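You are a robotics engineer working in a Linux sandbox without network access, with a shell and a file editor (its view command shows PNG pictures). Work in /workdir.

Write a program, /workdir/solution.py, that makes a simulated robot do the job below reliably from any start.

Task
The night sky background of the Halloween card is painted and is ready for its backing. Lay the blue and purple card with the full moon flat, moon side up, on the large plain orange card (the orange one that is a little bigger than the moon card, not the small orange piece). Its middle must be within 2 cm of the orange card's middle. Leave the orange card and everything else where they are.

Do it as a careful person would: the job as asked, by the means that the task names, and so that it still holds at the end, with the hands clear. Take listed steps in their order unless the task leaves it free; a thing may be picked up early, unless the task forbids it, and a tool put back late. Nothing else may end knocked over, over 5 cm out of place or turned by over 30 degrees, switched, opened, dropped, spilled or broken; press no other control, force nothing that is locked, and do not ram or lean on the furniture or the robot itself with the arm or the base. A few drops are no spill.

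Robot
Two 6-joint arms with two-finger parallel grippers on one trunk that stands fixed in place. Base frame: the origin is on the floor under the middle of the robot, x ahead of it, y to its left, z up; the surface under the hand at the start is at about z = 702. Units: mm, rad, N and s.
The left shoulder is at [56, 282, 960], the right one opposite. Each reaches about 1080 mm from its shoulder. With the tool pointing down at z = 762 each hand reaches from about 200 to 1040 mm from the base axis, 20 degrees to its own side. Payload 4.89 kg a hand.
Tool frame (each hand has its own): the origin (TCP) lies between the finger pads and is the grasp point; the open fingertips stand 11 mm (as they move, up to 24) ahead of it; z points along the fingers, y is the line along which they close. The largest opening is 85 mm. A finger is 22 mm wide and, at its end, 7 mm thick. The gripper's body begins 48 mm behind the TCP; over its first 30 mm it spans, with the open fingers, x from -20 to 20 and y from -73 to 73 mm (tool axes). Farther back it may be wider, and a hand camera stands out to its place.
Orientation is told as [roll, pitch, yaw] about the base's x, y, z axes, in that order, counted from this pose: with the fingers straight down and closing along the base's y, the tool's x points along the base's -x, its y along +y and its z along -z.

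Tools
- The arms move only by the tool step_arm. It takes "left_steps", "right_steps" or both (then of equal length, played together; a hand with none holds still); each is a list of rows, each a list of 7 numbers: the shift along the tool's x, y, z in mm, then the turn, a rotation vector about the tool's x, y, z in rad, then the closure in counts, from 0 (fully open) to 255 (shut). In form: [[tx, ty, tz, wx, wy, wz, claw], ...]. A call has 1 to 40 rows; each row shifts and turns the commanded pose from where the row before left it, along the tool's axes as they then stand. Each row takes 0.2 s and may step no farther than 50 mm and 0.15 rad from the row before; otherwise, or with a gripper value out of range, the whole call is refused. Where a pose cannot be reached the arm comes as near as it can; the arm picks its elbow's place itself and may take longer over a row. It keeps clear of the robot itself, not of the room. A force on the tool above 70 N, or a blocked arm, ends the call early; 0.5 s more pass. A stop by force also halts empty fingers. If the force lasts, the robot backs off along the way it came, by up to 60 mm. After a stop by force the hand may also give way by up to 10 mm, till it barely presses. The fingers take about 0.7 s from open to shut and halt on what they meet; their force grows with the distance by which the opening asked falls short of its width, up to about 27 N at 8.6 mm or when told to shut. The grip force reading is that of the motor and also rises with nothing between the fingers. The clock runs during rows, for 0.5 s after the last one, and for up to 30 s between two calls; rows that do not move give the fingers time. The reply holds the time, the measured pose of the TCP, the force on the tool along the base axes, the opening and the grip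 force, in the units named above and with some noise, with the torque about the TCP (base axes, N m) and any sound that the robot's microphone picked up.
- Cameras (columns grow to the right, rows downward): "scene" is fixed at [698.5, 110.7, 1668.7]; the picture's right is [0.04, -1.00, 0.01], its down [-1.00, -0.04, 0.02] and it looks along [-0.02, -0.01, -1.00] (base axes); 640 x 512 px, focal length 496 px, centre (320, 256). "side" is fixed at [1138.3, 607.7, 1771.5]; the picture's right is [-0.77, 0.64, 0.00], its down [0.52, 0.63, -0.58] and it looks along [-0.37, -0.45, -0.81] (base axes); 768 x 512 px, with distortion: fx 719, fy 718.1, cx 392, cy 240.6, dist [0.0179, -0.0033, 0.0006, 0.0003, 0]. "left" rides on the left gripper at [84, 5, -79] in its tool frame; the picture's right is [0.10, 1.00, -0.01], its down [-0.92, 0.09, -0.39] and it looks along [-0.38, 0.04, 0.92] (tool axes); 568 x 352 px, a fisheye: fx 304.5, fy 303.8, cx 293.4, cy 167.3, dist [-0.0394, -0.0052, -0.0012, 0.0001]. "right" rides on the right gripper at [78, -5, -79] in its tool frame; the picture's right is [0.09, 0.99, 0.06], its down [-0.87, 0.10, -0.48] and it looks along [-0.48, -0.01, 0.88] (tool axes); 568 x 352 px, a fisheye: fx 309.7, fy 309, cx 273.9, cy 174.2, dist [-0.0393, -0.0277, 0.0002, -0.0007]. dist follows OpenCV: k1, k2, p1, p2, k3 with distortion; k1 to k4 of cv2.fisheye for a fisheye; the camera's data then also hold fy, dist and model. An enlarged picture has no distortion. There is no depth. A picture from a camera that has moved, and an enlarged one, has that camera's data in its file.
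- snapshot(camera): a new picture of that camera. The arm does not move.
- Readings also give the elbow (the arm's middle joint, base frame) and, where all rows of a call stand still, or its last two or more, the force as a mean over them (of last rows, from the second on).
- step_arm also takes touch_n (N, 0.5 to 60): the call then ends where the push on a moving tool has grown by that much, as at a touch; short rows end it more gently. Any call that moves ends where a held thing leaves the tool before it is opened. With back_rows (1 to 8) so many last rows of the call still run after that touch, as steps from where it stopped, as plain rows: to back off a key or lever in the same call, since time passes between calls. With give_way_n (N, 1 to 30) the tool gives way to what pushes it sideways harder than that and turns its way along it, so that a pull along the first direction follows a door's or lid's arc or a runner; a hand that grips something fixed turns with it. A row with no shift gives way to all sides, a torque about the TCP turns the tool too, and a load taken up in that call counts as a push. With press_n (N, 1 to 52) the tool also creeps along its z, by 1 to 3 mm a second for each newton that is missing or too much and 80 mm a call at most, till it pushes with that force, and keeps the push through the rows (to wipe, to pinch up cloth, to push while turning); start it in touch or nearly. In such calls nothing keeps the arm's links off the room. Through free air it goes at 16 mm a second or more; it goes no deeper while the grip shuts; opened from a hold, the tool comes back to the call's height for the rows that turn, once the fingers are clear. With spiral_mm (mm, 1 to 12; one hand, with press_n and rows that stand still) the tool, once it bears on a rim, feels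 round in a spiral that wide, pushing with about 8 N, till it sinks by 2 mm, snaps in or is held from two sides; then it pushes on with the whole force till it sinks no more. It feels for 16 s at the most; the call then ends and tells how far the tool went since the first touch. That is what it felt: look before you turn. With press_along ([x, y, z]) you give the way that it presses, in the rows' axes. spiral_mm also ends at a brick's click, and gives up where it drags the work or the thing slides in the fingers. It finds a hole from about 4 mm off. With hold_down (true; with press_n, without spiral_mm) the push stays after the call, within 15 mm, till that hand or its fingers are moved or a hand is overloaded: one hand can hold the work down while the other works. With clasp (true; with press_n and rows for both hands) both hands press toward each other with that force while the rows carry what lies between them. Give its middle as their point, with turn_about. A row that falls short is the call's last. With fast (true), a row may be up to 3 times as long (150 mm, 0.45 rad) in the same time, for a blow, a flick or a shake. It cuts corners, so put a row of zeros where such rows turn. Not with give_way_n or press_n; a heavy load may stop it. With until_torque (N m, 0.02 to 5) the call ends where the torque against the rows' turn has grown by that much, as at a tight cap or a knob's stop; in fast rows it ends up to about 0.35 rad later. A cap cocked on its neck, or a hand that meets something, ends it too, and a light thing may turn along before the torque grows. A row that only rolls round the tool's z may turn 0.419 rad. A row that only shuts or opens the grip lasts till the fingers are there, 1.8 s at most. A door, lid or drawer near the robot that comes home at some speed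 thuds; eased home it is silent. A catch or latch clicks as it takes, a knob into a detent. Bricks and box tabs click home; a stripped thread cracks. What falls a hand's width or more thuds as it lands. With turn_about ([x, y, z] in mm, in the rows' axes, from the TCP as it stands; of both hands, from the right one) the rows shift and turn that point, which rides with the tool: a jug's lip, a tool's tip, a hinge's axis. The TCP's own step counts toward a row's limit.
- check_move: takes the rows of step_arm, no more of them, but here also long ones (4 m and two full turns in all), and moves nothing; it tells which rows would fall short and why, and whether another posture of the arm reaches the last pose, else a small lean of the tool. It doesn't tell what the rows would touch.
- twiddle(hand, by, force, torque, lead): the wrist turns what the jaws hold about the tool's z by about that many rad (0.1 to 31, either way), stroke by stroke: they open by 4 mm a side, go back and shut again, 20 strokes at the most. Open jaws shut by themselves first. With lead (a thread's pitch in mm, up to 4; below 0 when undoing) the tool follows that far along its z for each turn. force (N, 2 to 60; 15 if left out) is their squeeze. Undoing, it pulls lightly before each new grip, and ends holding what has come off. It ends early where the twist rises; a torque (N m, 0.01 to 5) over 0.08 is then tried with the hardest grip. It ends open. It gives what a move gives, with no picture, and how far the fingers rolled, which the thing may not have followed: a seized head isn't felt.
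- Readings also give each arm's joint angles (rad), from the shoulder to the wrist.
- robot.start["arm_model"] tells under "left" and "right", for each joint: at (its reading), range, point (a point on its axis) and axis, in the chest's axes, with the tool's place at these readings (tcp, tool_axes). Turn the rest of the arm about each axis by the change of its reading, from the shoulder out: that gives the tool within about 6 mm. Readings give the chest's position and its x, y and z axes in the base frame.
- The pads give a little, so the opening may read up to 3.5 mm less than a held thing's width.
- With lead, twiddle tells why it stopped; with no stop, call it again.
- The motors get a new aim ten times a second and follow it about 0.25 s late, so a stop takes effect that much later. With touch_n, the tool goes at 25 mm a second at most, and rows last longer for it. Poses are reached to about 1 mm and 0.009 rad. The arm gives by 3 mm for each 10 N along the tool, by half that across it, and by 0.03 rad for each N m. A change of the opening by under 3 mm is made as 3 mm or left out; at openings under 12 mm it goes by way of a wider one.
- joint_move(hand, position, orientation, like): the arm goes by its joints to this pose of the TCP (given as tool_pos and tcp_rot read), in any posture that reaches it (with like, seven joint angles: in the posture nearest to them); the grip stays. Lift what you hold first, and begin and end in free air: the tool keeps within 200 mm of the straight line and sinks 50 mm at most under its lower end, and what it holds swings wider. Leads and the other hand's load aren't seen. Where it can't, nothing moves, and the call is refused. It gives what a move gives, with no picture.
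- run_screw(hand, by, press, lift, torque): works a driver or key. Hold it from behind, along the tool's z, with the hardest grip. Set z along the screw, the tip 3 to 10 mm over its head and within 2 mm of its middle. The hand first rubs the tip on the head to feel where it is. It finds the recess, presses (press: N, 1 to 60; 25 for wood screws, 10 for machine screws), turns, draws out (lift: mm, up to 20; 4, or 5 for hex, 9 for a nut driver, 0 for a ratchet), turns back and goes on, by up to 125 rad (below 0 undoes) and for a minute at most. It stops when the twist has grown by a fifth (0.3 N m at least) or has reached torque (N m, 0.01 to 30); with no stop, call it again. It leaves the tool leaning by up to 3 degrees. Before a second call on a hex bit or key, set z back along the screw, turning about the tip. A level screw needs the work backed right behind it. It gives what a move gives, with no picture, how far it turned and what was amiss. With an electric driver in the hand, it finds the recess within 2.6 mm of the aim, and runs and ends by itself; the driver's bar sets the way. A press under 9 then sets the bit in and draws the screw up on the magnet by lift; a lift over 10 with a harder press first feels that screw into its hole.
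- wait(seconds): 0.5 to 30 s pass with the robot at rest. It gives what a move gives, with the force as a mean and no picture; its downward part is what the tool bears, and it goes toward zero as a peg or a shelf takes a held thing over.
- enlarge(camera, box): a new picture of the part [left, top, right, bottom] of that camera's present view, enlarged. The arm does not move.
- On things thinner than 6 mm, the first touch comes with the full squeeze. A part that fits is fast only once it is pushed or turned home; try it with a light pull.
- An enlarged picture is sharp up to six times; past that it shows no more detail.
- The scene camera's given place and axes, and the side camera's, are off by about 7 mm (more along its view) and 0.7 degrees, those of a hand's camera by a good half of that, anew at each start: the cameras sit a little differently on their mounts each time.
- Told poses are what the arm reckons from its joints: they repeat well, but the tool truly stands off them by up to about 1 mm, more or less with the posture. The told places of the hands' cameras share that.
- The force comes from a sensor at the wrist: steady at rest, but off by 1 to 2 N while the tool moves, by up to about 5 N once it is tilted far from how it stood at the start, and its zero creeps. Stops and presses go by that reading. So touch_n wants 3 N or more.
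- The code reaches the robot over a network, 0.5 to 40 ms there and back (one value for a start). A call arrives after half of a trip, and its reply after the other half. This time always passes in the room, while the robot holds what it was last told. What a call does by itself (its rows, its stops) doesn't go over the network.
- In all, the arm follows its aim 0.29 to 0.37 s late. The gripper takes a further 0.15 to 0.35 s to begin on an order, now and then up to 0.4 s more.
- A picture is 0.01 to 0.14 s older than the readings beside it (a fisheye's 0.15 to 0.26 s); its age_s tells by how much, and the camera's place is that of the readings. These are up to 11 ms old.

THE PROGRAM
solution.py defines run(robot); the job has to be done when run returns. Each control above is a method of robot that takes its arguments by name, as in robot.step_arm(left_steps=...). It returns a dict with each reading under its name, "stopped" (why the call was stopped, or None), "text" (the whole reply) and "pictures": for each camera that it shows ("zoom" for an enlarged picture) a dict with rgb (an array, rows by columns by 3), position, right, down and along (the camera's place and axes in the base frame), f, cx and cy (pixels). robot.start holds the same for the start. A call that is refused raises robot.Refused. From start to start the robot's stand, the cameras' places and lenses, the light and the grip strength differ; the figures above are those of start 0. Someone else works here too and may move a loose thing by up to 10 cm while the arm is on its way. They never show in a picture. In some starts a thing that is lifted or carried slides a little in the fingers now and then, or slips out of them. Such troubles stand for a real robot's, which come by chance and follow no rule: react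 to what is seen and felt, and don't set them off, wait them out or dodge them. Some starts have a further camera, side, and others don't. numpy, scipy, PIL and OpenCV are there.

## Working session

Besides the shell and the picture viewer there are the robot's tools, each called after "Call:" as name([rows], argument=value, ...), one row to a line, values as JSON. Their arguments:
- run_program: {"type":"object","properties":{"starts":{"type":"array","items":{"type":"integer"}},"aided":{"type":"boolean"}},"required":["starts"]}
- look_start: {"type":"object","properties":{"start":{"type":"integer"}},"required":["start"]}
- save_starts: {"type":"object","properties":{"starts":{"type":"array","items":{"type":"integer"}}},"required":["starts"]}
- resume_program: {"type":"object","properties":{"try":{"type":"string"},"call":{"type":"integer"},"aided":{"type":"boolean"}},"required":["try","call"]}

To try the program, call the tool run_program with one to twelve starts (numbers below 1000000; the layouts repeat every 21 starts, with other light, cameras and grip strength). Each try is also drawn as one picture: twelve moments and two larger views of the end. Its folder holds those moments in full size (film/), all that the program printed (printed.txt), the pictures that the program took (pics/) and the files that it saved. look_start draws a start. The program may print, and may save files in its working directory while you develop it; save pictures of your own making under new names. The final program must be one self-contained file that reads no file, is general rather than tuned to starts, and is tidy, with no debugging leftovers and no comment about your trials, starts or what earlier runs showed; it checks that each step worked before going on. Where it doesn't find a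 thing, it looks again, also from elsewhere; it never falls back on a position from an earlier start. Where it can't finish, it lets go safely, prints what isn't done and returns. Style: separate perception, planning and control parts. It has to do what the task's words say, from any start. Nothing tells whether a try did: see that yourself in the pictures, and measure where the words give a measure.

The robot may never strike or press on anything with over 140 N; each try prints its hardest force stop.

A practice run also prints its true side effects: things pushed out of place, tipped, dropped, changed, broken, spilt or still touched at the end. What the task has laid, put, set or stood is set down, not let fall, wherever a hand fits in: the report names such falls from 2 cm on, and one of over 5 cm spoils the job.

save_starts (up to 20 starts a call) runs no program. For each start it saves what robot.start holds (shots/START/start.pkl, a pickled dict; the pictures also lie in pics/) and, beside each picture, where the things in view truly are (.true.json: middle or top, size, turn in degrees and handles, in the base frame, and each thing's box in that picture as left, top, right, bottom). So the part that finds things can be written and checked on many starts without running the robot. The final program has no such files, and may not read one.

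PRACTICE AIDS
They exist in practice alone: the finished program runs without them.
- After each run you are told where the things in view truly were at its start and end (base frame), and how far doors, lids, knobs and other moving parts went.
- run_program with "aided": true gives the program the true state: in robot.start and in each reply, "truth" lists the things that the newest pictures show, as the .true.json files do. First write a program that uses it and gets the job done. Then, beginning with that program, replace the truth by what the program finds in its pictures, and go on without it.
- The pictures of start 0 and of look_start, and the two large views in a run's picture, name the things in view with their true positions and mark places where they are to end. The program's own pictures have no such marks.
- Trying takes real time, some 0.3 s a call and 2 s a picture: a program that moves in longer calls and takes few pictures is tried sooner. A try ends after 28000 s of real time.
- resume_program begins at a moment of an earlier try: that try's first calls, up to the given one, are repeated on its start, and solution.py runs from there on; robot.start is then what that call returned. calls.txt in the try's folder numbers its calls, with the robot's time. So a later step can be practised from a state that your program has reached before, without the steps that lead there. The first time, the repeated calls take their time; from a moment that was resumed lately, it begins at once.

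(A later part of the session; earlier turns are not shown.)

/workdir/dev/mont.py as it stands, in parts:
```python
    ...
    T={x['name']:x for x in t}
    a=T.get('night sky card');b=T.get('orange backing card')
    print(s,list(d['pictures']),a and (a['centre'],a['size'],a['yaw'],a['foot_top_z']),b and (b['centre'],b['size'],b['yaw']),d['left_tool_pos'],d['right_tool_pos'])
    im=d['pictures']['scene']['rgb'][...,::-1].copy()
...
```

View /workdir/dev/m0.png

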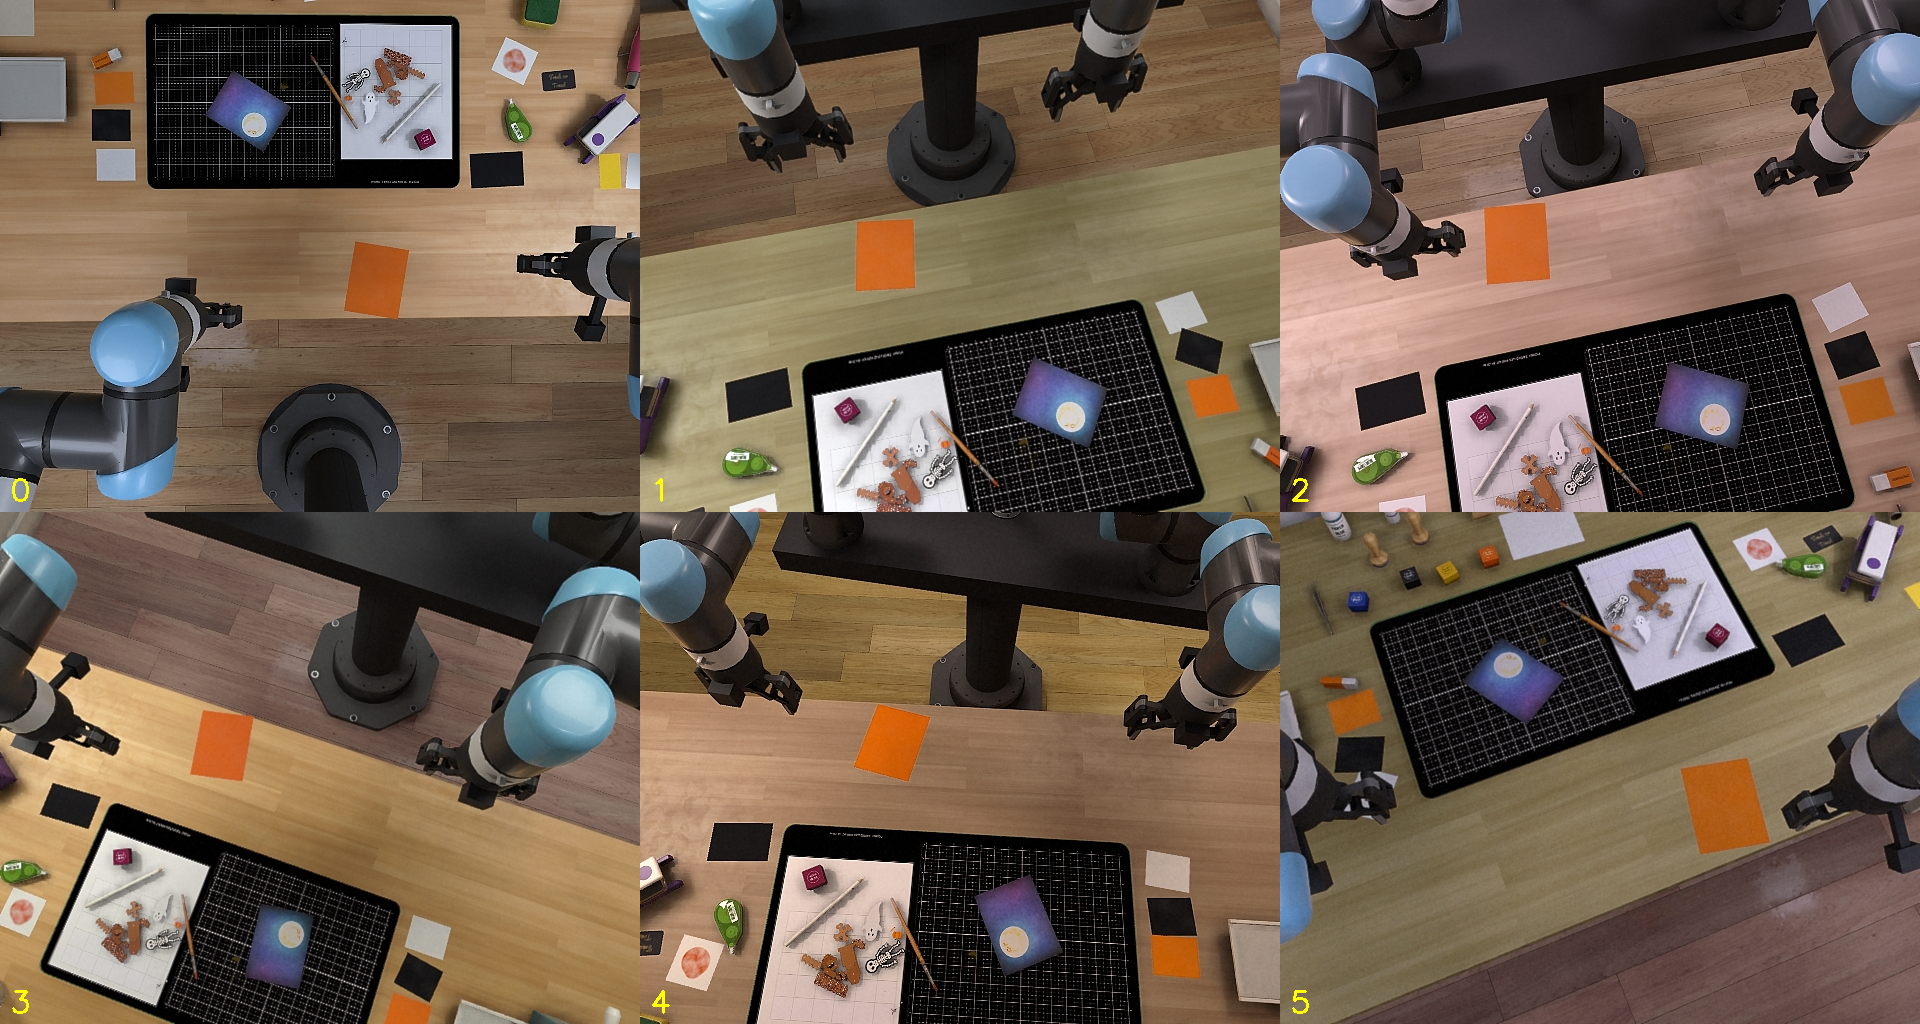

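View /workdir/dev/m1.png

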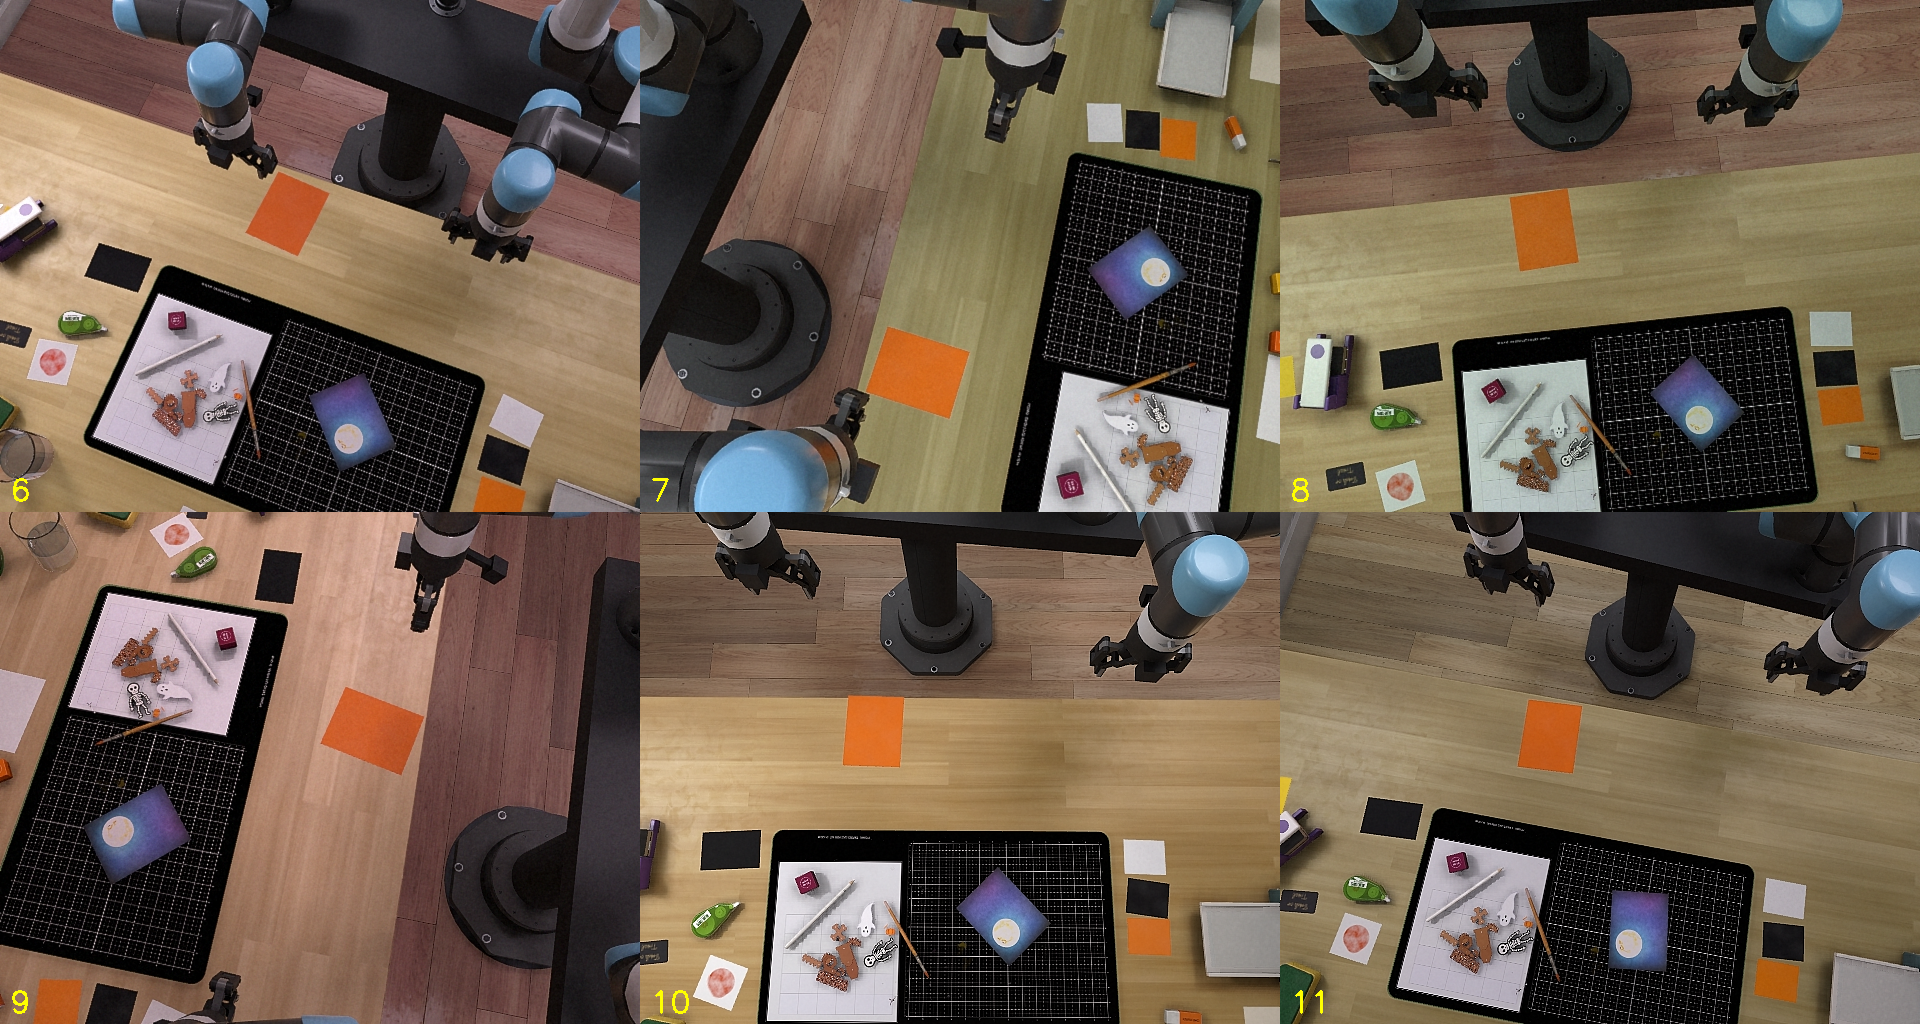

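View /workdir/dev/m2.png

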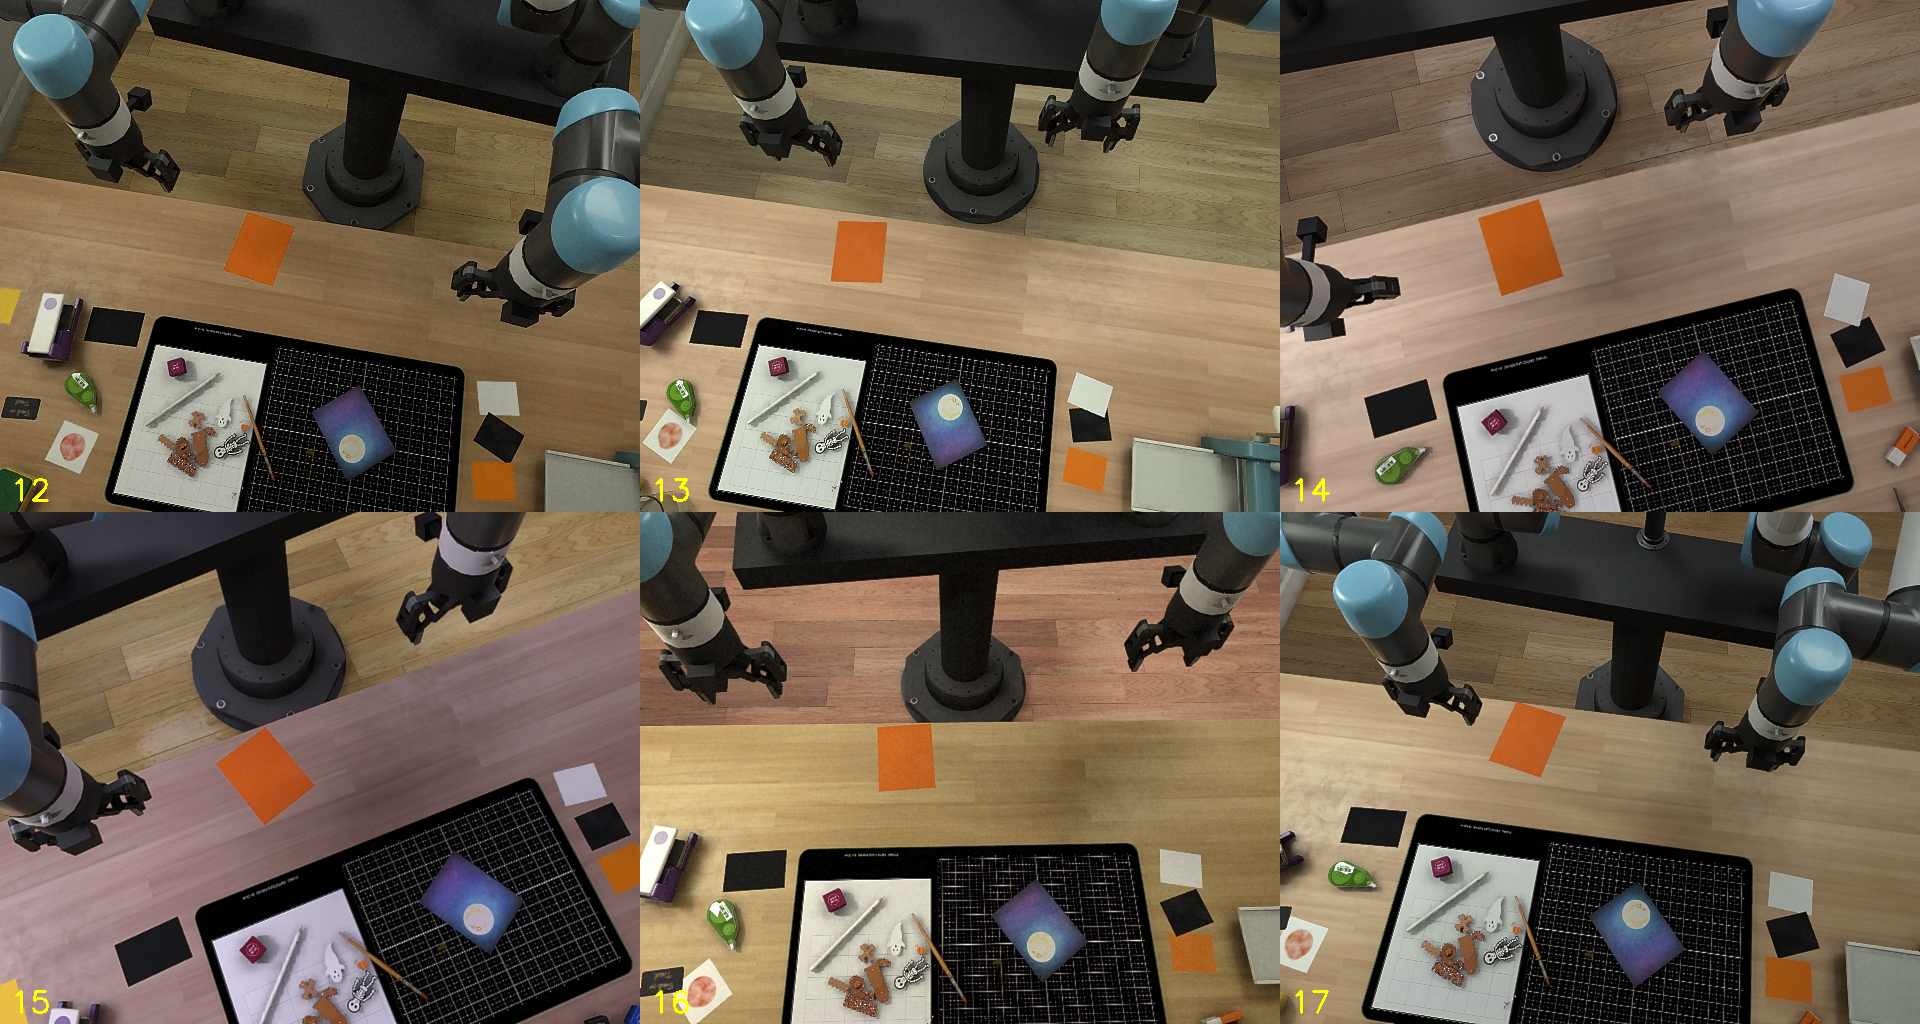

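View /workdir/dev/m3.png

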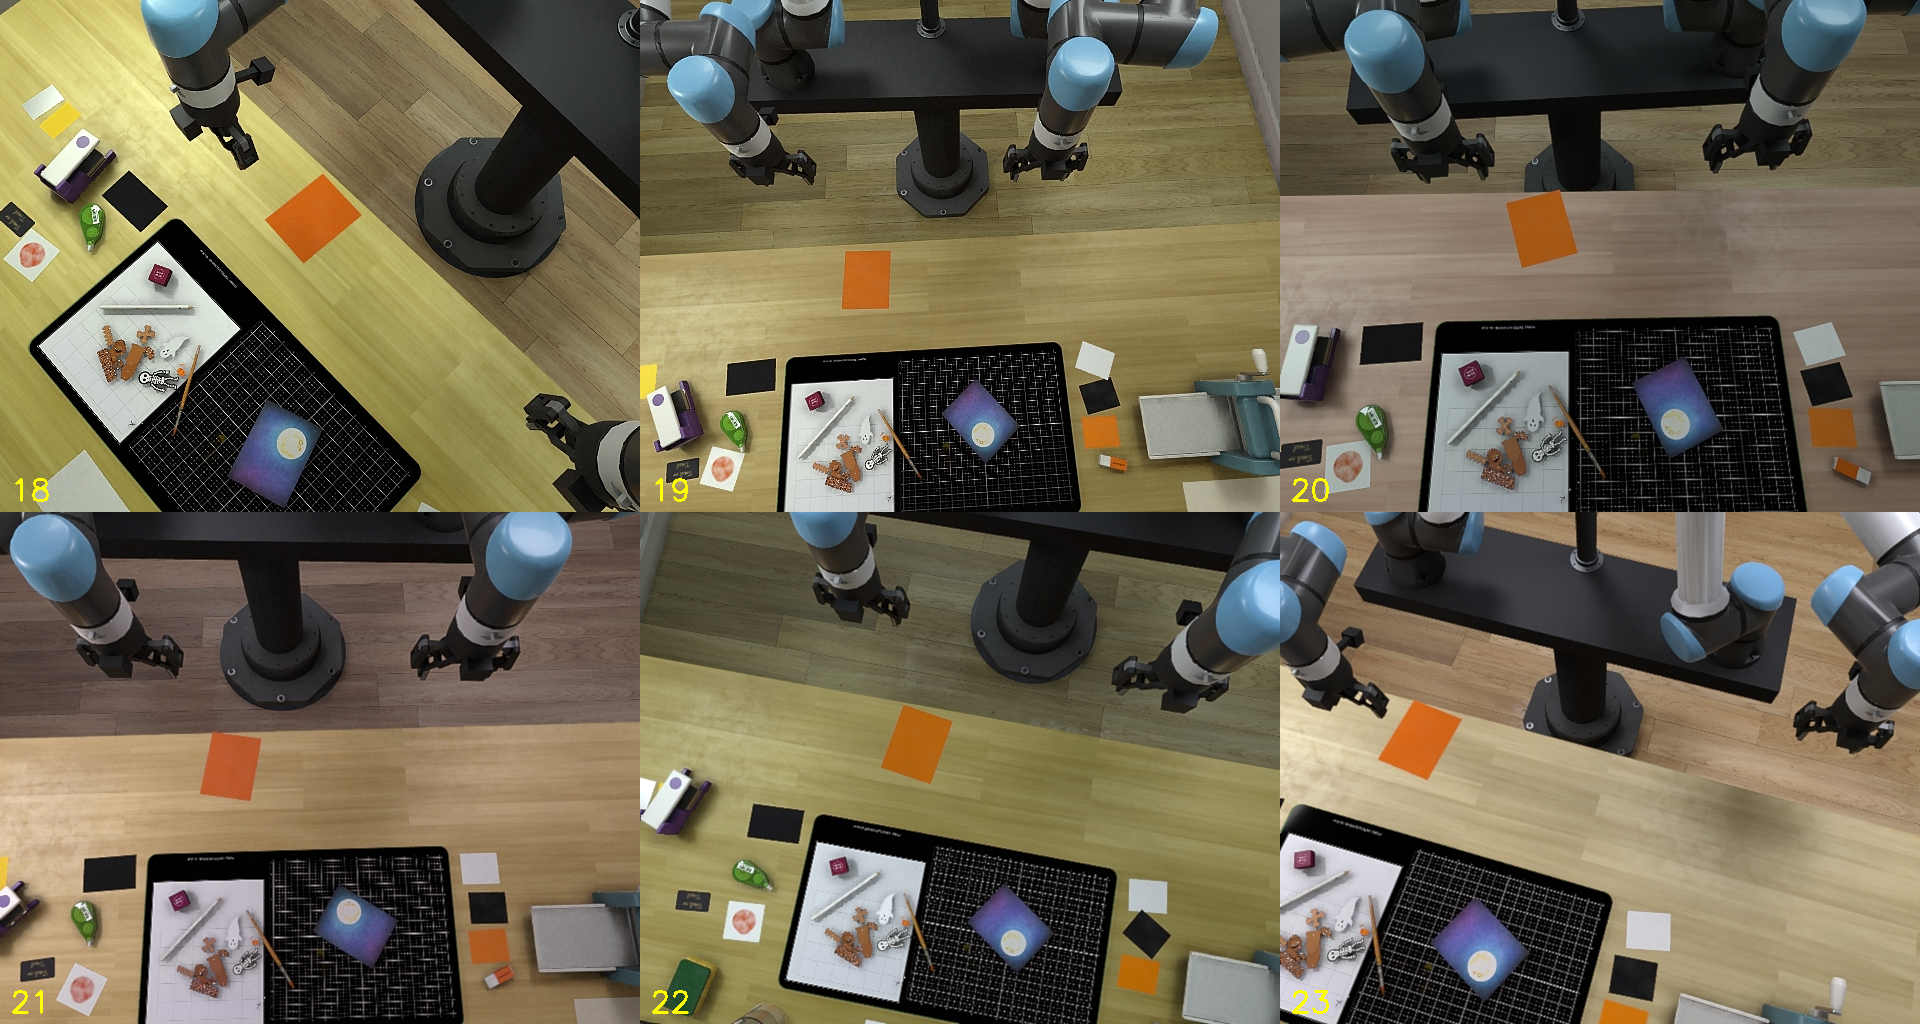

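```bash
cd /workdir; cat > dev/common.py <<'E'
import pickle,json,numpy as np,cv2,os
def load(s):
    d=pickle.load(open(f'/workdir/shots/{s}/start.pkl','rb'))
    T={}
    for c in d['pictures']:
        for x in json.load(open(f'/workdir/shots/{s}/pics/000_{c}.true.json'))['things']: T[x['name']]=x
    return d,T
def project(p,P):
    P=np.asarray(P,float)
    R=np.array([p['right'],p['down'],p['along']],float)
    c=(P-np.asarray(p['position']))@R.T
    x,y,z=c[...,0],c[...,1],c[...,2]
    k=p.get('dist')
    if p.get('model')=='fisheye':
        r=np.hypot(x,y)+1e-9; th=np.arctan2(r,z); t2=th*th
        s=th*(1+t2*(k[0]+t2*(k[1]+t2*(k[2]+t2*k[3]))))/r
        u,v=x*s,y*s
        u=np.where(th>1.3,1e3,u)
    else:
        u,v=x/z,y/z
        if k is not None:
            r2=u*u+v*v; g=1+r2*(k[0]+r2*(k[1]+r2*k[4]))
            u,v=u*g+2*k[2]*u*v+k[3]*(r2+2*u*u), v*g+k[2]*(r2+2*v*v)+2*k[3]*u*v
    return np.stack([p['cx']+p['f']*u,p['cy']+p.get('fy',p['f'])*v],-1)
def top(p,z,x0,x1,y0,y1,res):
    X,Y=np.meshgrid(np.arange(x1,x0,-res),np.arange(y1,y0,-res),indexing='ij')
    uv=project(p,np.stack([X,Y,np.full_like(X,z)],-1)).astype(np.float32)
    return cv2.remap(p['rgb'],uv[...,0],uv[...,1],cv2.INTER_LINEAR)
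E
cat > dev/t1.py <<'E'
from common import *
ims=[]
for s in range(24):
    d,T=load(s)
    o=T['orange backing card']['centre']
    p=d['pictures']['scene']
    print(s,p['position'],p['along'],p['f'],p.get('model'),p['rgb'].shape,[(d['pictures'][h]['rgb'].shape,d['pictures'][h].get('model'),d['pictures'][h]['f']) for h in('left','right')], d['left_tcp_rot'])
    im=top(p,o[2],o[0]-150.,o[0]+450.,o[1]-150.,o[1]+450.,2.)[...,::-1].copy()
    cv2.putText(im,str(s),(10,290),0,0.7,(0,255,255),2)
    cv2.drawMarker(im,(225,225),(0,255,0))
    ims.append(im)
cv2.imwrite('t1.png',np.vstack([np.hstack(ims[i*6:i*6+6]) for i in range(4)]))
print(sorted(T))
E
cd dev; python3 t1.py
```

```text
0 [ 698.5  110.7 1668.7] [-0.0165 -0.0123 -0.9998] 496.4 None (512, 640, 3) [((352, 568, 3), 'fisheye', 304.5), ((352, 568, 3), 'fisheye', 309.7)] [0.002, 0.002, 0.0]
1 [1053.6 -187.1 1685.2] [-0.3513  0.0729 -0.9334] 515.9 None (512, 640, 3) [((352, 568, 3), 'fisheye', 313.7), ((352, 568, 3), 'fisheye', 291.1)] [0.0, 0.0, 0.0]
2 [ 827.5  -82.7 1806.1] [-0.2311  0.0513 -0.9716] 510.8 None (512, 640, 3) [((352, 568, 3), 'fisheye', 311.1), ((352, 568, 3), 'fisheye', 305.3)] [0.0, 0.0, 0.0]
3 [ 749.9   79.8 1648. ] [-0.1926 -0.0728 -0.9786] 471.2 None (512, 640, 3) [((352, 568, 3), 'fisheye', 315.1), ((352, 568, 3), 'fisheye', 313.6)] [0.0, 0.0, 0.0]
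4 [ 991.9   85.4 1702.6] [-0.3539 -0.0665 -0.9329] 472.0 None (512, 640, 3) [((352, 568, 3), 'fisheye', 310.1), ((352, 568, 3), 'fisheye', 323.8)] [-0.002, 0.0, 0.0]
5 [ 448.5  121.7 1704. ] [ 0.3368 -0.1082 -0.9354] 640.2 None (512, 640, 3) [((352, 568, 3), 'fisheye', 304.3), ((352, 568, 3), 'fisheye', 314.1)] [0.0, 0.0, 0.0]
6 [1021.3  163.  2103.4] [-0.3006 -0.1316 -0.9446] 663.7 None (512, 640, 3) [((352, 568, 3), 'fisheye', 323.7), ((352, 568, 3), 'fisheye', 301.7)] [0.0, 0.0, 0.0]
7 [ 652.5  -26.  1728.1] [-0.0764  0.2229 -0.9718] 587.9 None (512, 640, 3) [((352, 568, 3), 'fisheye', 295.8), ((352, 568, 3), 'fisheye', 312.3)] [0.0, 0.002, 0.0]
8 [ 853.5   58.8 1850.2] [-0.1141  0.0076 -0.9934] 499.2 None (512, 640, 3) [((352, 568, 3), 'fisheye', 304.3), ((352, 568, 3), 'fisheye', 307.1)] [0.0, 0.0, 0.0]
9 [ 563.3  337.4 1831.3] [ 0.0653 -0.2872 -0.9556] 593.8 None (512, 640, 3) [((352, 568, 3), 'fisheye', 311.9), ((352, 568, 3), 'fisheye', 295.0)] [0.0, 0.0, 0.0]
10 [ 962.9  176.6 1812.6] [-0.2143 -0.0198 -0.9766] 480.7 None (512, 640, 3) [((352, 568, 3), 'fisheye', 302.5), ((352, 568, 3), 'fisheye', 318.9)] [0.0, 0.0, 0.0]
11 [ 946.7   68.9 1869.3] [-0.2006 -0.0545 -0.9782] 467.2 None (512, 640, 3) [((352, 568, 3), 'fisheye', 316.2), ((352, 568, 3), 'fisheye', 322.7)] [0.0, 0.0, 0.0]
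12 [ 940.1   84.8 1670.5] [-0.3106 -0.0853 -0.9467] 484.9 None (512, 640, 3) [((352, 568, 3), 'fisheye', 311.6), ((352, 568, 3), 'fisheye', 308.4)] [0.0, 0.0, 0.0]
13 [ 981.8   38.5 1707.9] [-0.3248 -0.0438 -0.9448] 459.7 None (512, 640, 3) [((352, 568, 3), 'fisheye', 304.1), ((352, 568, 3), 'fisheye', 313.7)] [-0.002, 0.0, 0.002]
14 [ 734.8   49.6 1741.3] [-0.1033  0.02   -0.9944] 538.9 None (512, 640, 3) [((352, 568, 3), 'fisheye', 299.0), ((352, 568, 3), 'fisheye', 311.0)] [0.0, 0.0, 0.0]
15 [ 856.1 -235.6 1647.5] [-0.2719  0.1309 -0.9534] 577.4 None (512, 640, 3) [((352, 568, 3), 'fisheye', 288.5), ((352, 568, 3), 'fisheye', 319.3)] [0.0, 0.0, 0.0]
16 [1042.3 -173.5 1626.4] [-0.3824  0.0447 -0.9229] 485.3 None (512, 640, 3) [((352, 568, 3), 'fisheye', 313.8), ((352, 568, 3), 'fisheye', 322.6)] [0.002, 0.002, 0.0]
17 [ 985.3   71.8 1739.6] [-0.3611 -0.0808 -0.929 ] 464.1 None (512, 640, 3) [((352, 568, 3), 'fisheye', 319.9), ((352, 568, 3), 'fisheye', 316.3)] [0.0, 0.0, 0.0]
18 [ 840.7  172.7 1726.6] [-0.1689 -0.2082 -0.9634] 556.1 None (512, 640, 3) [((352, 568, 3), 'fisheye', 296.7), ((352, 568, 3), 'fisheye', 299.6)] [0.0, 0.0, 0.0]
19 [ 917.    54.1 1747.3] [-0.2663  0.0097 -0.9638] 389.0 None (512, 640, 3) [((352, 568, 3), 'fisheye', 301.6), ((352, 568, 3), 'fisheye', 318.5)] [0.0, 0.0, 0.0]
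20 [ 925.3   10.  1764.3] [-0.3352  0.0243 -0.9418] 475.0 None (512, 640, 3) [((352, 568, 3), 'fisheye', 314.5), ((352, 568, 3), 'fisheye', 308.3)] [0.0, 0.0, 0.0]
21 [ 885.5  158.8 1658.2] [-0.2494 -0.0048 -0.9684] 474.8 None (512, 640, 3) [((352, 568, 3), 'fisheye', 306.0), ((352, 568, 3), 'fisheye', 280.6)] [0.0, 0.0, 0.0]
22 [ 847.8 -128.4 1739.8] [-0.137  -0.0228 -0.9903] 476.2 None (512, 640, 3) [((352, 568, 3), 'fisheye', 320.9), ((352, 568, 3), 'fisheye', 314.5)] [0.0, 0.0, 0.0]
23 [ 861.   297.2 1893.8] [-0.329  -0.096  -0.9394] 517.0 None (512, 640, 3) [((352, 568, 3), 'fisheye', 312.1), ((352, 568, 3), 'fisheye', 318.8)] [0.0, 0.0, 0.0]
['bat die', 'black cardstock sheet', 'black cardstock strip', 'crossbones die', 'die cutting machine crank', 'fine paint brush', 'night sky card', 'orange backing card', 'paper ghost', 'paper pumpkin', 'purple ink pad', 'purple ink pad lid', 'white pencil']
```

View /workdir/dev/t1.png

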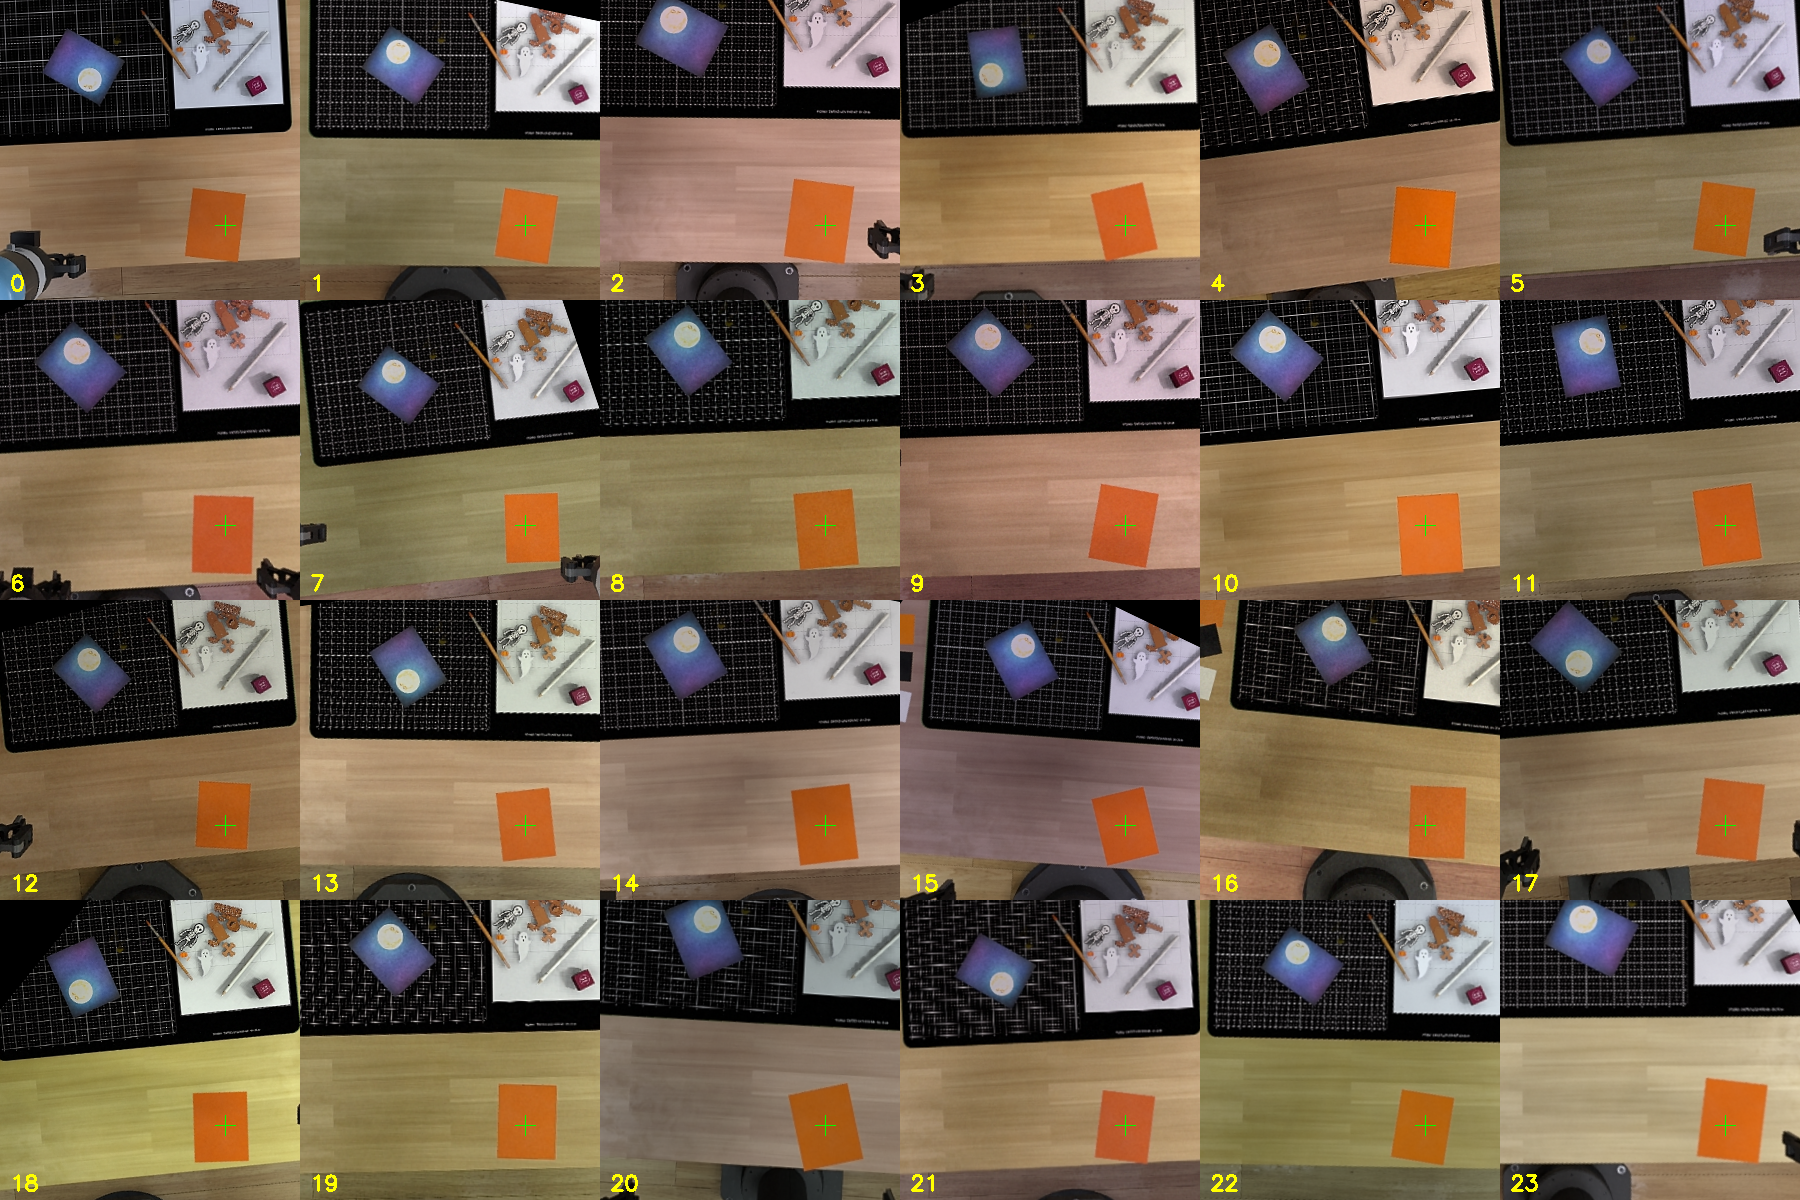

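```bash
cd /workdir; cat > dev/lib0.py <<'E'
import numpy as np, cv2
from scipy.spatial.transform import Rotation as Rot
np.set_printoptions(precision=3,suppress=True,linewidth=200)
R0=np.diag([-1.,1,-1])
def rz(a): return Rot.from_rotvec([0,0,a]).as_matrix()
def ry(a): return Rot.from_rotvec([0,a,0]).as_matrix()
def rx(a): return Rot.from_rotvec([a,0,0]).as_matrix()
rad=np.radians
class Hand:
    def __init__(s,robot,side):
        s.robot,s.side,s.r=robot,side,robot.start
        s.claw=int(np.clip(round((85-s.r[side+'_opening'])/85*255),0,255))
    def get(s,k): return np.array(s.r[s.side+'_'+k],float)
    @property
    def p(s): return s.get('tool_pos')
    @property
    def R(s): return Rot.from_euler('xyz',s.get('tcp_rot')).as_matrix()@R0
    def rows(s,poses,mm=30,ang=0.12,frm=None):
        p,R=frm or (s.p,s.R); out=[]
        for q,Q in poses:
            q=np.array(q,float)
            w=Rot.from_matrix(R.T@Q).as_rotvec()
            n=int(max(1,np.ceil(np.linalg.norm(q-p)/mm),np.ceil(np.linalg.norm(w)/ang)))
            for i in range(n):
                Ri=R@Rot.from_rotvec(w*i/n).as_matrix()
                out.append([*map(float,Ri.T@(q-p)/n),*map(float,w/n),s.claw])
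            p,R=q,Q
        return out
    def step(s,rows,**k):
        for i in range(0,len(rows),40):
            s.r=s.robot.step_arm(**{s.side+'_steps':rows[i:i+40]},**k)
            if s.r['stopped']: break
        return s.r
    def go(s,p,R=None,mm=30,ang=0.12,**k):
        return s.step(s.rows([(p,s.R if R is None else R)],mm,ang),**k)
    def still(s,n=3,**k): return s.step([[0,0,0,0,0,0,s.claw]]*n,**k)
    def show(s,tag):
        print(tag,'t',s.r['time_s'],'p',s.p,'rot',s.get('tcp_rot'),'F',s.get('ft_force'),'T',s.get('wrist_torque'),'open',s.get('opening'),s.get('gripper_force'),'q',s.get('joint angles'),s.r['stopped'],list(s.r['pictures']))
        for n in ('night sky card','orange backing card'):
            t=truth(s.r,n)
            if t: print('     ',n,t['centre'],t['yaw'],t['tilt'],t['foot_top_z'])
def truth(r,name):
    t=r.get('truth') or []
    if isinstance(t,dict): t=t['things']
    for x in t:
        if x['name']==name: return x
E
cat > dev/e1.py <<'E'
def run(robot):
    L=Hand(robot,'left')
    m=truth(robot.start,'night sky card'); o=truth(robot.start,'orange backing card')
    c=np.array(m['centre']); oc=np.array(o['centre'])
    yaw=rad((m['yaw']+180)%180-90)
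    print(np.degrees(yaw))
    L.claw=100
    R=rz(rad(0))@ry(-rad(15))@R0
    tip=c+[-15,0,0]
    L.go(tip+[0,0,40]-R[:,2]*22,R); L.show('above')
    print(L.r['text'])
    L.go(tip+[0,0,40]-R[:,2]*22,R); L.show('above')
    L.go(L.p+[0,0,-50],R,mm=3,touch_n=4); L.show('touch')
    print(L.r['text'])
    down=list(map(float,L.R.T@[0,0,-1]))
    L.still(5,press_n=6,press_along=down); L.show('press')
    print(L.r['text'])
    L.go(L.p+[-40,0,0],mm=8,press_n=6,press_along=down); L.show('drag')
    print(L.r['text'])
    L.go(L.p+[-50,0,0],rz(-0.3)@L.R,mm=8,press_n=6,press_along=down); L.show('dragturn')
    L.go(L.p,rz(-0.3)@L.R,mm=8,ang=0.05,press_n=6,press_along=down); L.show('turn')
    for i in range(5):
        L.go(L.p+[-30,0,0],mm=5,press_n=6,press_along=down); L.show('drag')
    L.go(L.p+[0,0,100]); L.show('up')
E
cat dev/lib0.py dev/e1.py > solution.py
```

```text
(no output)
```

Call:
run_program(starts=[0], aided=true)

```text
start 0: the program ran to its end; ended at 27 s after 13 calls; force stops 0; side effects: glass mat was pushed out of place; picture: runs/003_start0/film.png
truly, at the start (base frame, mm): night sky card middle [956.0, 228.0, 708.0], turned 150.0 degrees; orange backing card middle [640.0, -33.0, 702.0], turned -97.0 degrees; black cardstock strip middle [842.0, -263.0, 702.0], its own corners [[827.0, -211.0, 702.0], [837.0, -316.0, 702.0], [859.0, -314.0, 702.0], [844.0, -210.0, 702.0]], 100% lying open; black cardstock sheet middle [876.0, -260.0, 702.0], its own corners [[844.0, -210.0, 702.0], [859.0, -314.0, 702.0], [904.0, -310.0, 702.0], [894.0, -205.0, 702.0]], 100% lying open; purple ink pad lid middle [915.0, -113.0, 719.0], turned -61.0 degrees; glue tape runner middle [959.0, -289.0, 710.0], turned 31.0 degrees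; purple ink pad middle [915.0, -113.0, 713.0], turned -61.0 degrees; punch ram middle [933.0, -439.0, 733.0], slid to -0.0 (shut 0.0, open 8.0); circle punch lever middle [946.0, -451.0, 753.0], turned to -0.0 degrees (shut 0.0, open 7.0); yellow card strip middle [872.0, -487.0, 702.0], turned -84.0 degrees; white card blank middle [843.0, 478.0, 702.0], turned -87.0 degrees; circle punch middle [946.0, -452.0, 731.0], turned -134.0 degrees; white pencil middle [965.0, -85.0, 711.0], turned 138.0 degrees; silver card strip middle [875.0, -541.0, 702.0], turned -91.0 degrees; crossbones die middle [996.0, -52.0, 708.0], turned -87.0 degrees; black card blank middle [918.0, 489.0, 702.0], turned -88.0 degrees
truly, at the end (base frame, mm): night sky card middle [716.0, 218.0, 707.0], turned 121.0 degrees; orange backing card middle [640.0, -33.0, 702.0], turned -97.0 degrees; glass craft board middle [906.0, 144.0, 705.0], turned -80.0 degrees; black cardstock strip middle [842.0, -263.0, 702.0], its own corners [[827.0, -211.0, 702.0], [837.0, -316.0, 702.0], [859.0, -314.0, 702.0], [844.0, -210.0, 702.0]], 100% lying open; black cardstock sheet middle [876.0, -260.0, 702.0], its own corners [[844.0, -210.0, 702.0], [859.0, -314.0, 702.0], [904.0, -310.0, 702.0], [894.0, -205.0, 702.0]], 100% lying open; fine paint brush middle [933.0, 91.0, 711.0], turned 42.0 degrees; paper pumpkin middle [928.0, 62.0, 708.0], turned -80.0 degrees; white card blank middle [843.0, 478.0, 702.0], turned -87.0 degrees; purple ink pad lid middle [871.0, -96.0, 719.0], turned -54.0 degrees; paper ghost middle [914.0, 17.0, 708.0], turned -80.0 degrees; purple ink pad middle [871.0, -96.0, 713.0], turned -54.0 degrees; paper skeleton middle [963.0, 53.0, 708.0], turned -80.0 degrees; glue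 tape runner middle [959.0, -289.0, 710.0], turned 31.0 degrees; punch ram middle [933.0, -439.0, 733.0], slid to -0.0 (shut 0.0, open 8.0); bat die middle [954.0, 4.0, 708.0], turned -80.0 degrees; circle punch lever middle [946.0, -451.0, 753.0], turned to -0.0 degrees (shut 0.0, open 7.0)
truly, parts that move: punch ram slides from 0 (shut) to 8 (open) mm: -0 at the start, -0 to -0 on the way, -0 at the end; circle punch lever turns from 0 (shut) to 7 (open) degrees: -0 at the start, -0 to -0 on the way, -0 at the end
agturn t 13.4 p [845.7 227.3 729.6] rot [-0.002 -0.272 -0.304] F [ 1.  -0.3  4.9] T [0.01 0.04 0.01] open 52.4 1.0 q [ 0.054  0.962  0.     1.36   2.585  1.503 -0.243] None []
      night sky card [866.0, 222.0, 708.0] 133.0 0 [707.0, 708.0]
      orange backing card [640.0, -33.0, 702.0] -97.0 0 [702.0, 702.0]
turn t 15.4 p [845.9 227.  729.4] rot [ 0.002 -0.269 -0.6  ] F [ 0.2 -0.6  5.7] T [0.01 0.08 0.05] open 52.4 1.3 q [ 0.031  0.963  0.     1.342  2.532  1.428 -0.553] None []
      night sky card [864.0, 216.0, 708.0] 117.0 0 [707.0, 708.0]
      orange backing card [640.0, -33.0, 702.0] -97.0 0 [702.0, 702.0]
drag t 17.3 p [815.9 227.5 729.2] rot [ 0.002 -0.27  -0.602] F [ 0.8 -0.4  5.1] T [-0.01  0.    0.01] open 52.4 0.6 q [ 0.031  0.911  0.     1.456  2.599  1.428 -0.553] None []
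      night sky card [834.0, 217.0, 708.0] 117.0 0 [707.0, 708.0]
      orange backing card [640.0, -33.0, 702.0] -97.0 0 [702.0, 702.0]
drag t 19.7 p [786.3 228.1 729.4] rot [ 0.002 -0.272 -0.602] F [0.9 0.3 4.8] T [ 0.12 -0.08 -0.02] open 50.4 1.5 q [ 0.031  0.864  0.     1.564  2.66   1.426 -0.553] None []
      night sky card [804.0, 216.0, 707.0] 116.0 4 [702.0, 713.0]
      orange backing card [640.0, -33.0, 702.0] -97.0 0 [702.0, 702.0]
drag t 21.5 p [756.  227.8 729.3] rot [ 0.004 -0.274 -0.604] F [ 1.9 -0.2  5.5] T [ 0.12 -0.03 -0.03] open 50.4 1.0 q [ 0.033  0.82   0.     1.667  2.721  1.426 -0.553] None []
      night sky card [775.0, 216.0, 707.0] 118.0 4 [702.0, 713.0]
      orange backing card [640.0, -33.0, 702.0] -97.0 0 [702.0, 702.0]
drag t 23.4 p [726.3 228.7 729. ] rot [ 0.005 -0.27  -0.604] F [ 1.5 -0.6  6. ] T [ 0.13 -0.06 -0.04] open 50.4 0.9 q [ 0.035  0.778  0.     1.761  2.772  1.431 -0.553] None []
      night sky card [746.0, 217.0, 707.0] 119.0 4 [702.0, 712.0]
      orange backing card [640.0, -33.0, 702.0] -97.0 0 [702.0, 702.0]
drag t 25.2 p [696.2 229.1 729.1] rot [ 0.003 -0.269 -0.604] F [1.8 0.3 4.6] T [ 0.15 -0.04 -0.01] open 50.4 1.4 q [ 0.035  0.74   0.     1.855  2.824  1.431 -0.552] None []
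      night sky card [717.0, 218.0, 707.0] 121.0 4 [702.0, 712.0]
      orange backing card [640.0, -33.0, 702.0] -97.0 0 [702.0, 702.0]
up t 26.6 p [695.3 229.5 826.5] rot [-0.004 -0.264 -0.602] F [ 0.3 -0.1 -0.3] T [-0.02  0.04  0.  ] open 52.8 0.1 q [ 0.035  0.548  0.     1.834  2.604  1.428 -0.552] None []
      night sky card [716.0, 218.0, 707.0] 121.0 4 [702.0, 712.0]
      orange backing card [640.0, -33.0, 702.0] -97.0 0 [702.0, 702.0]
```

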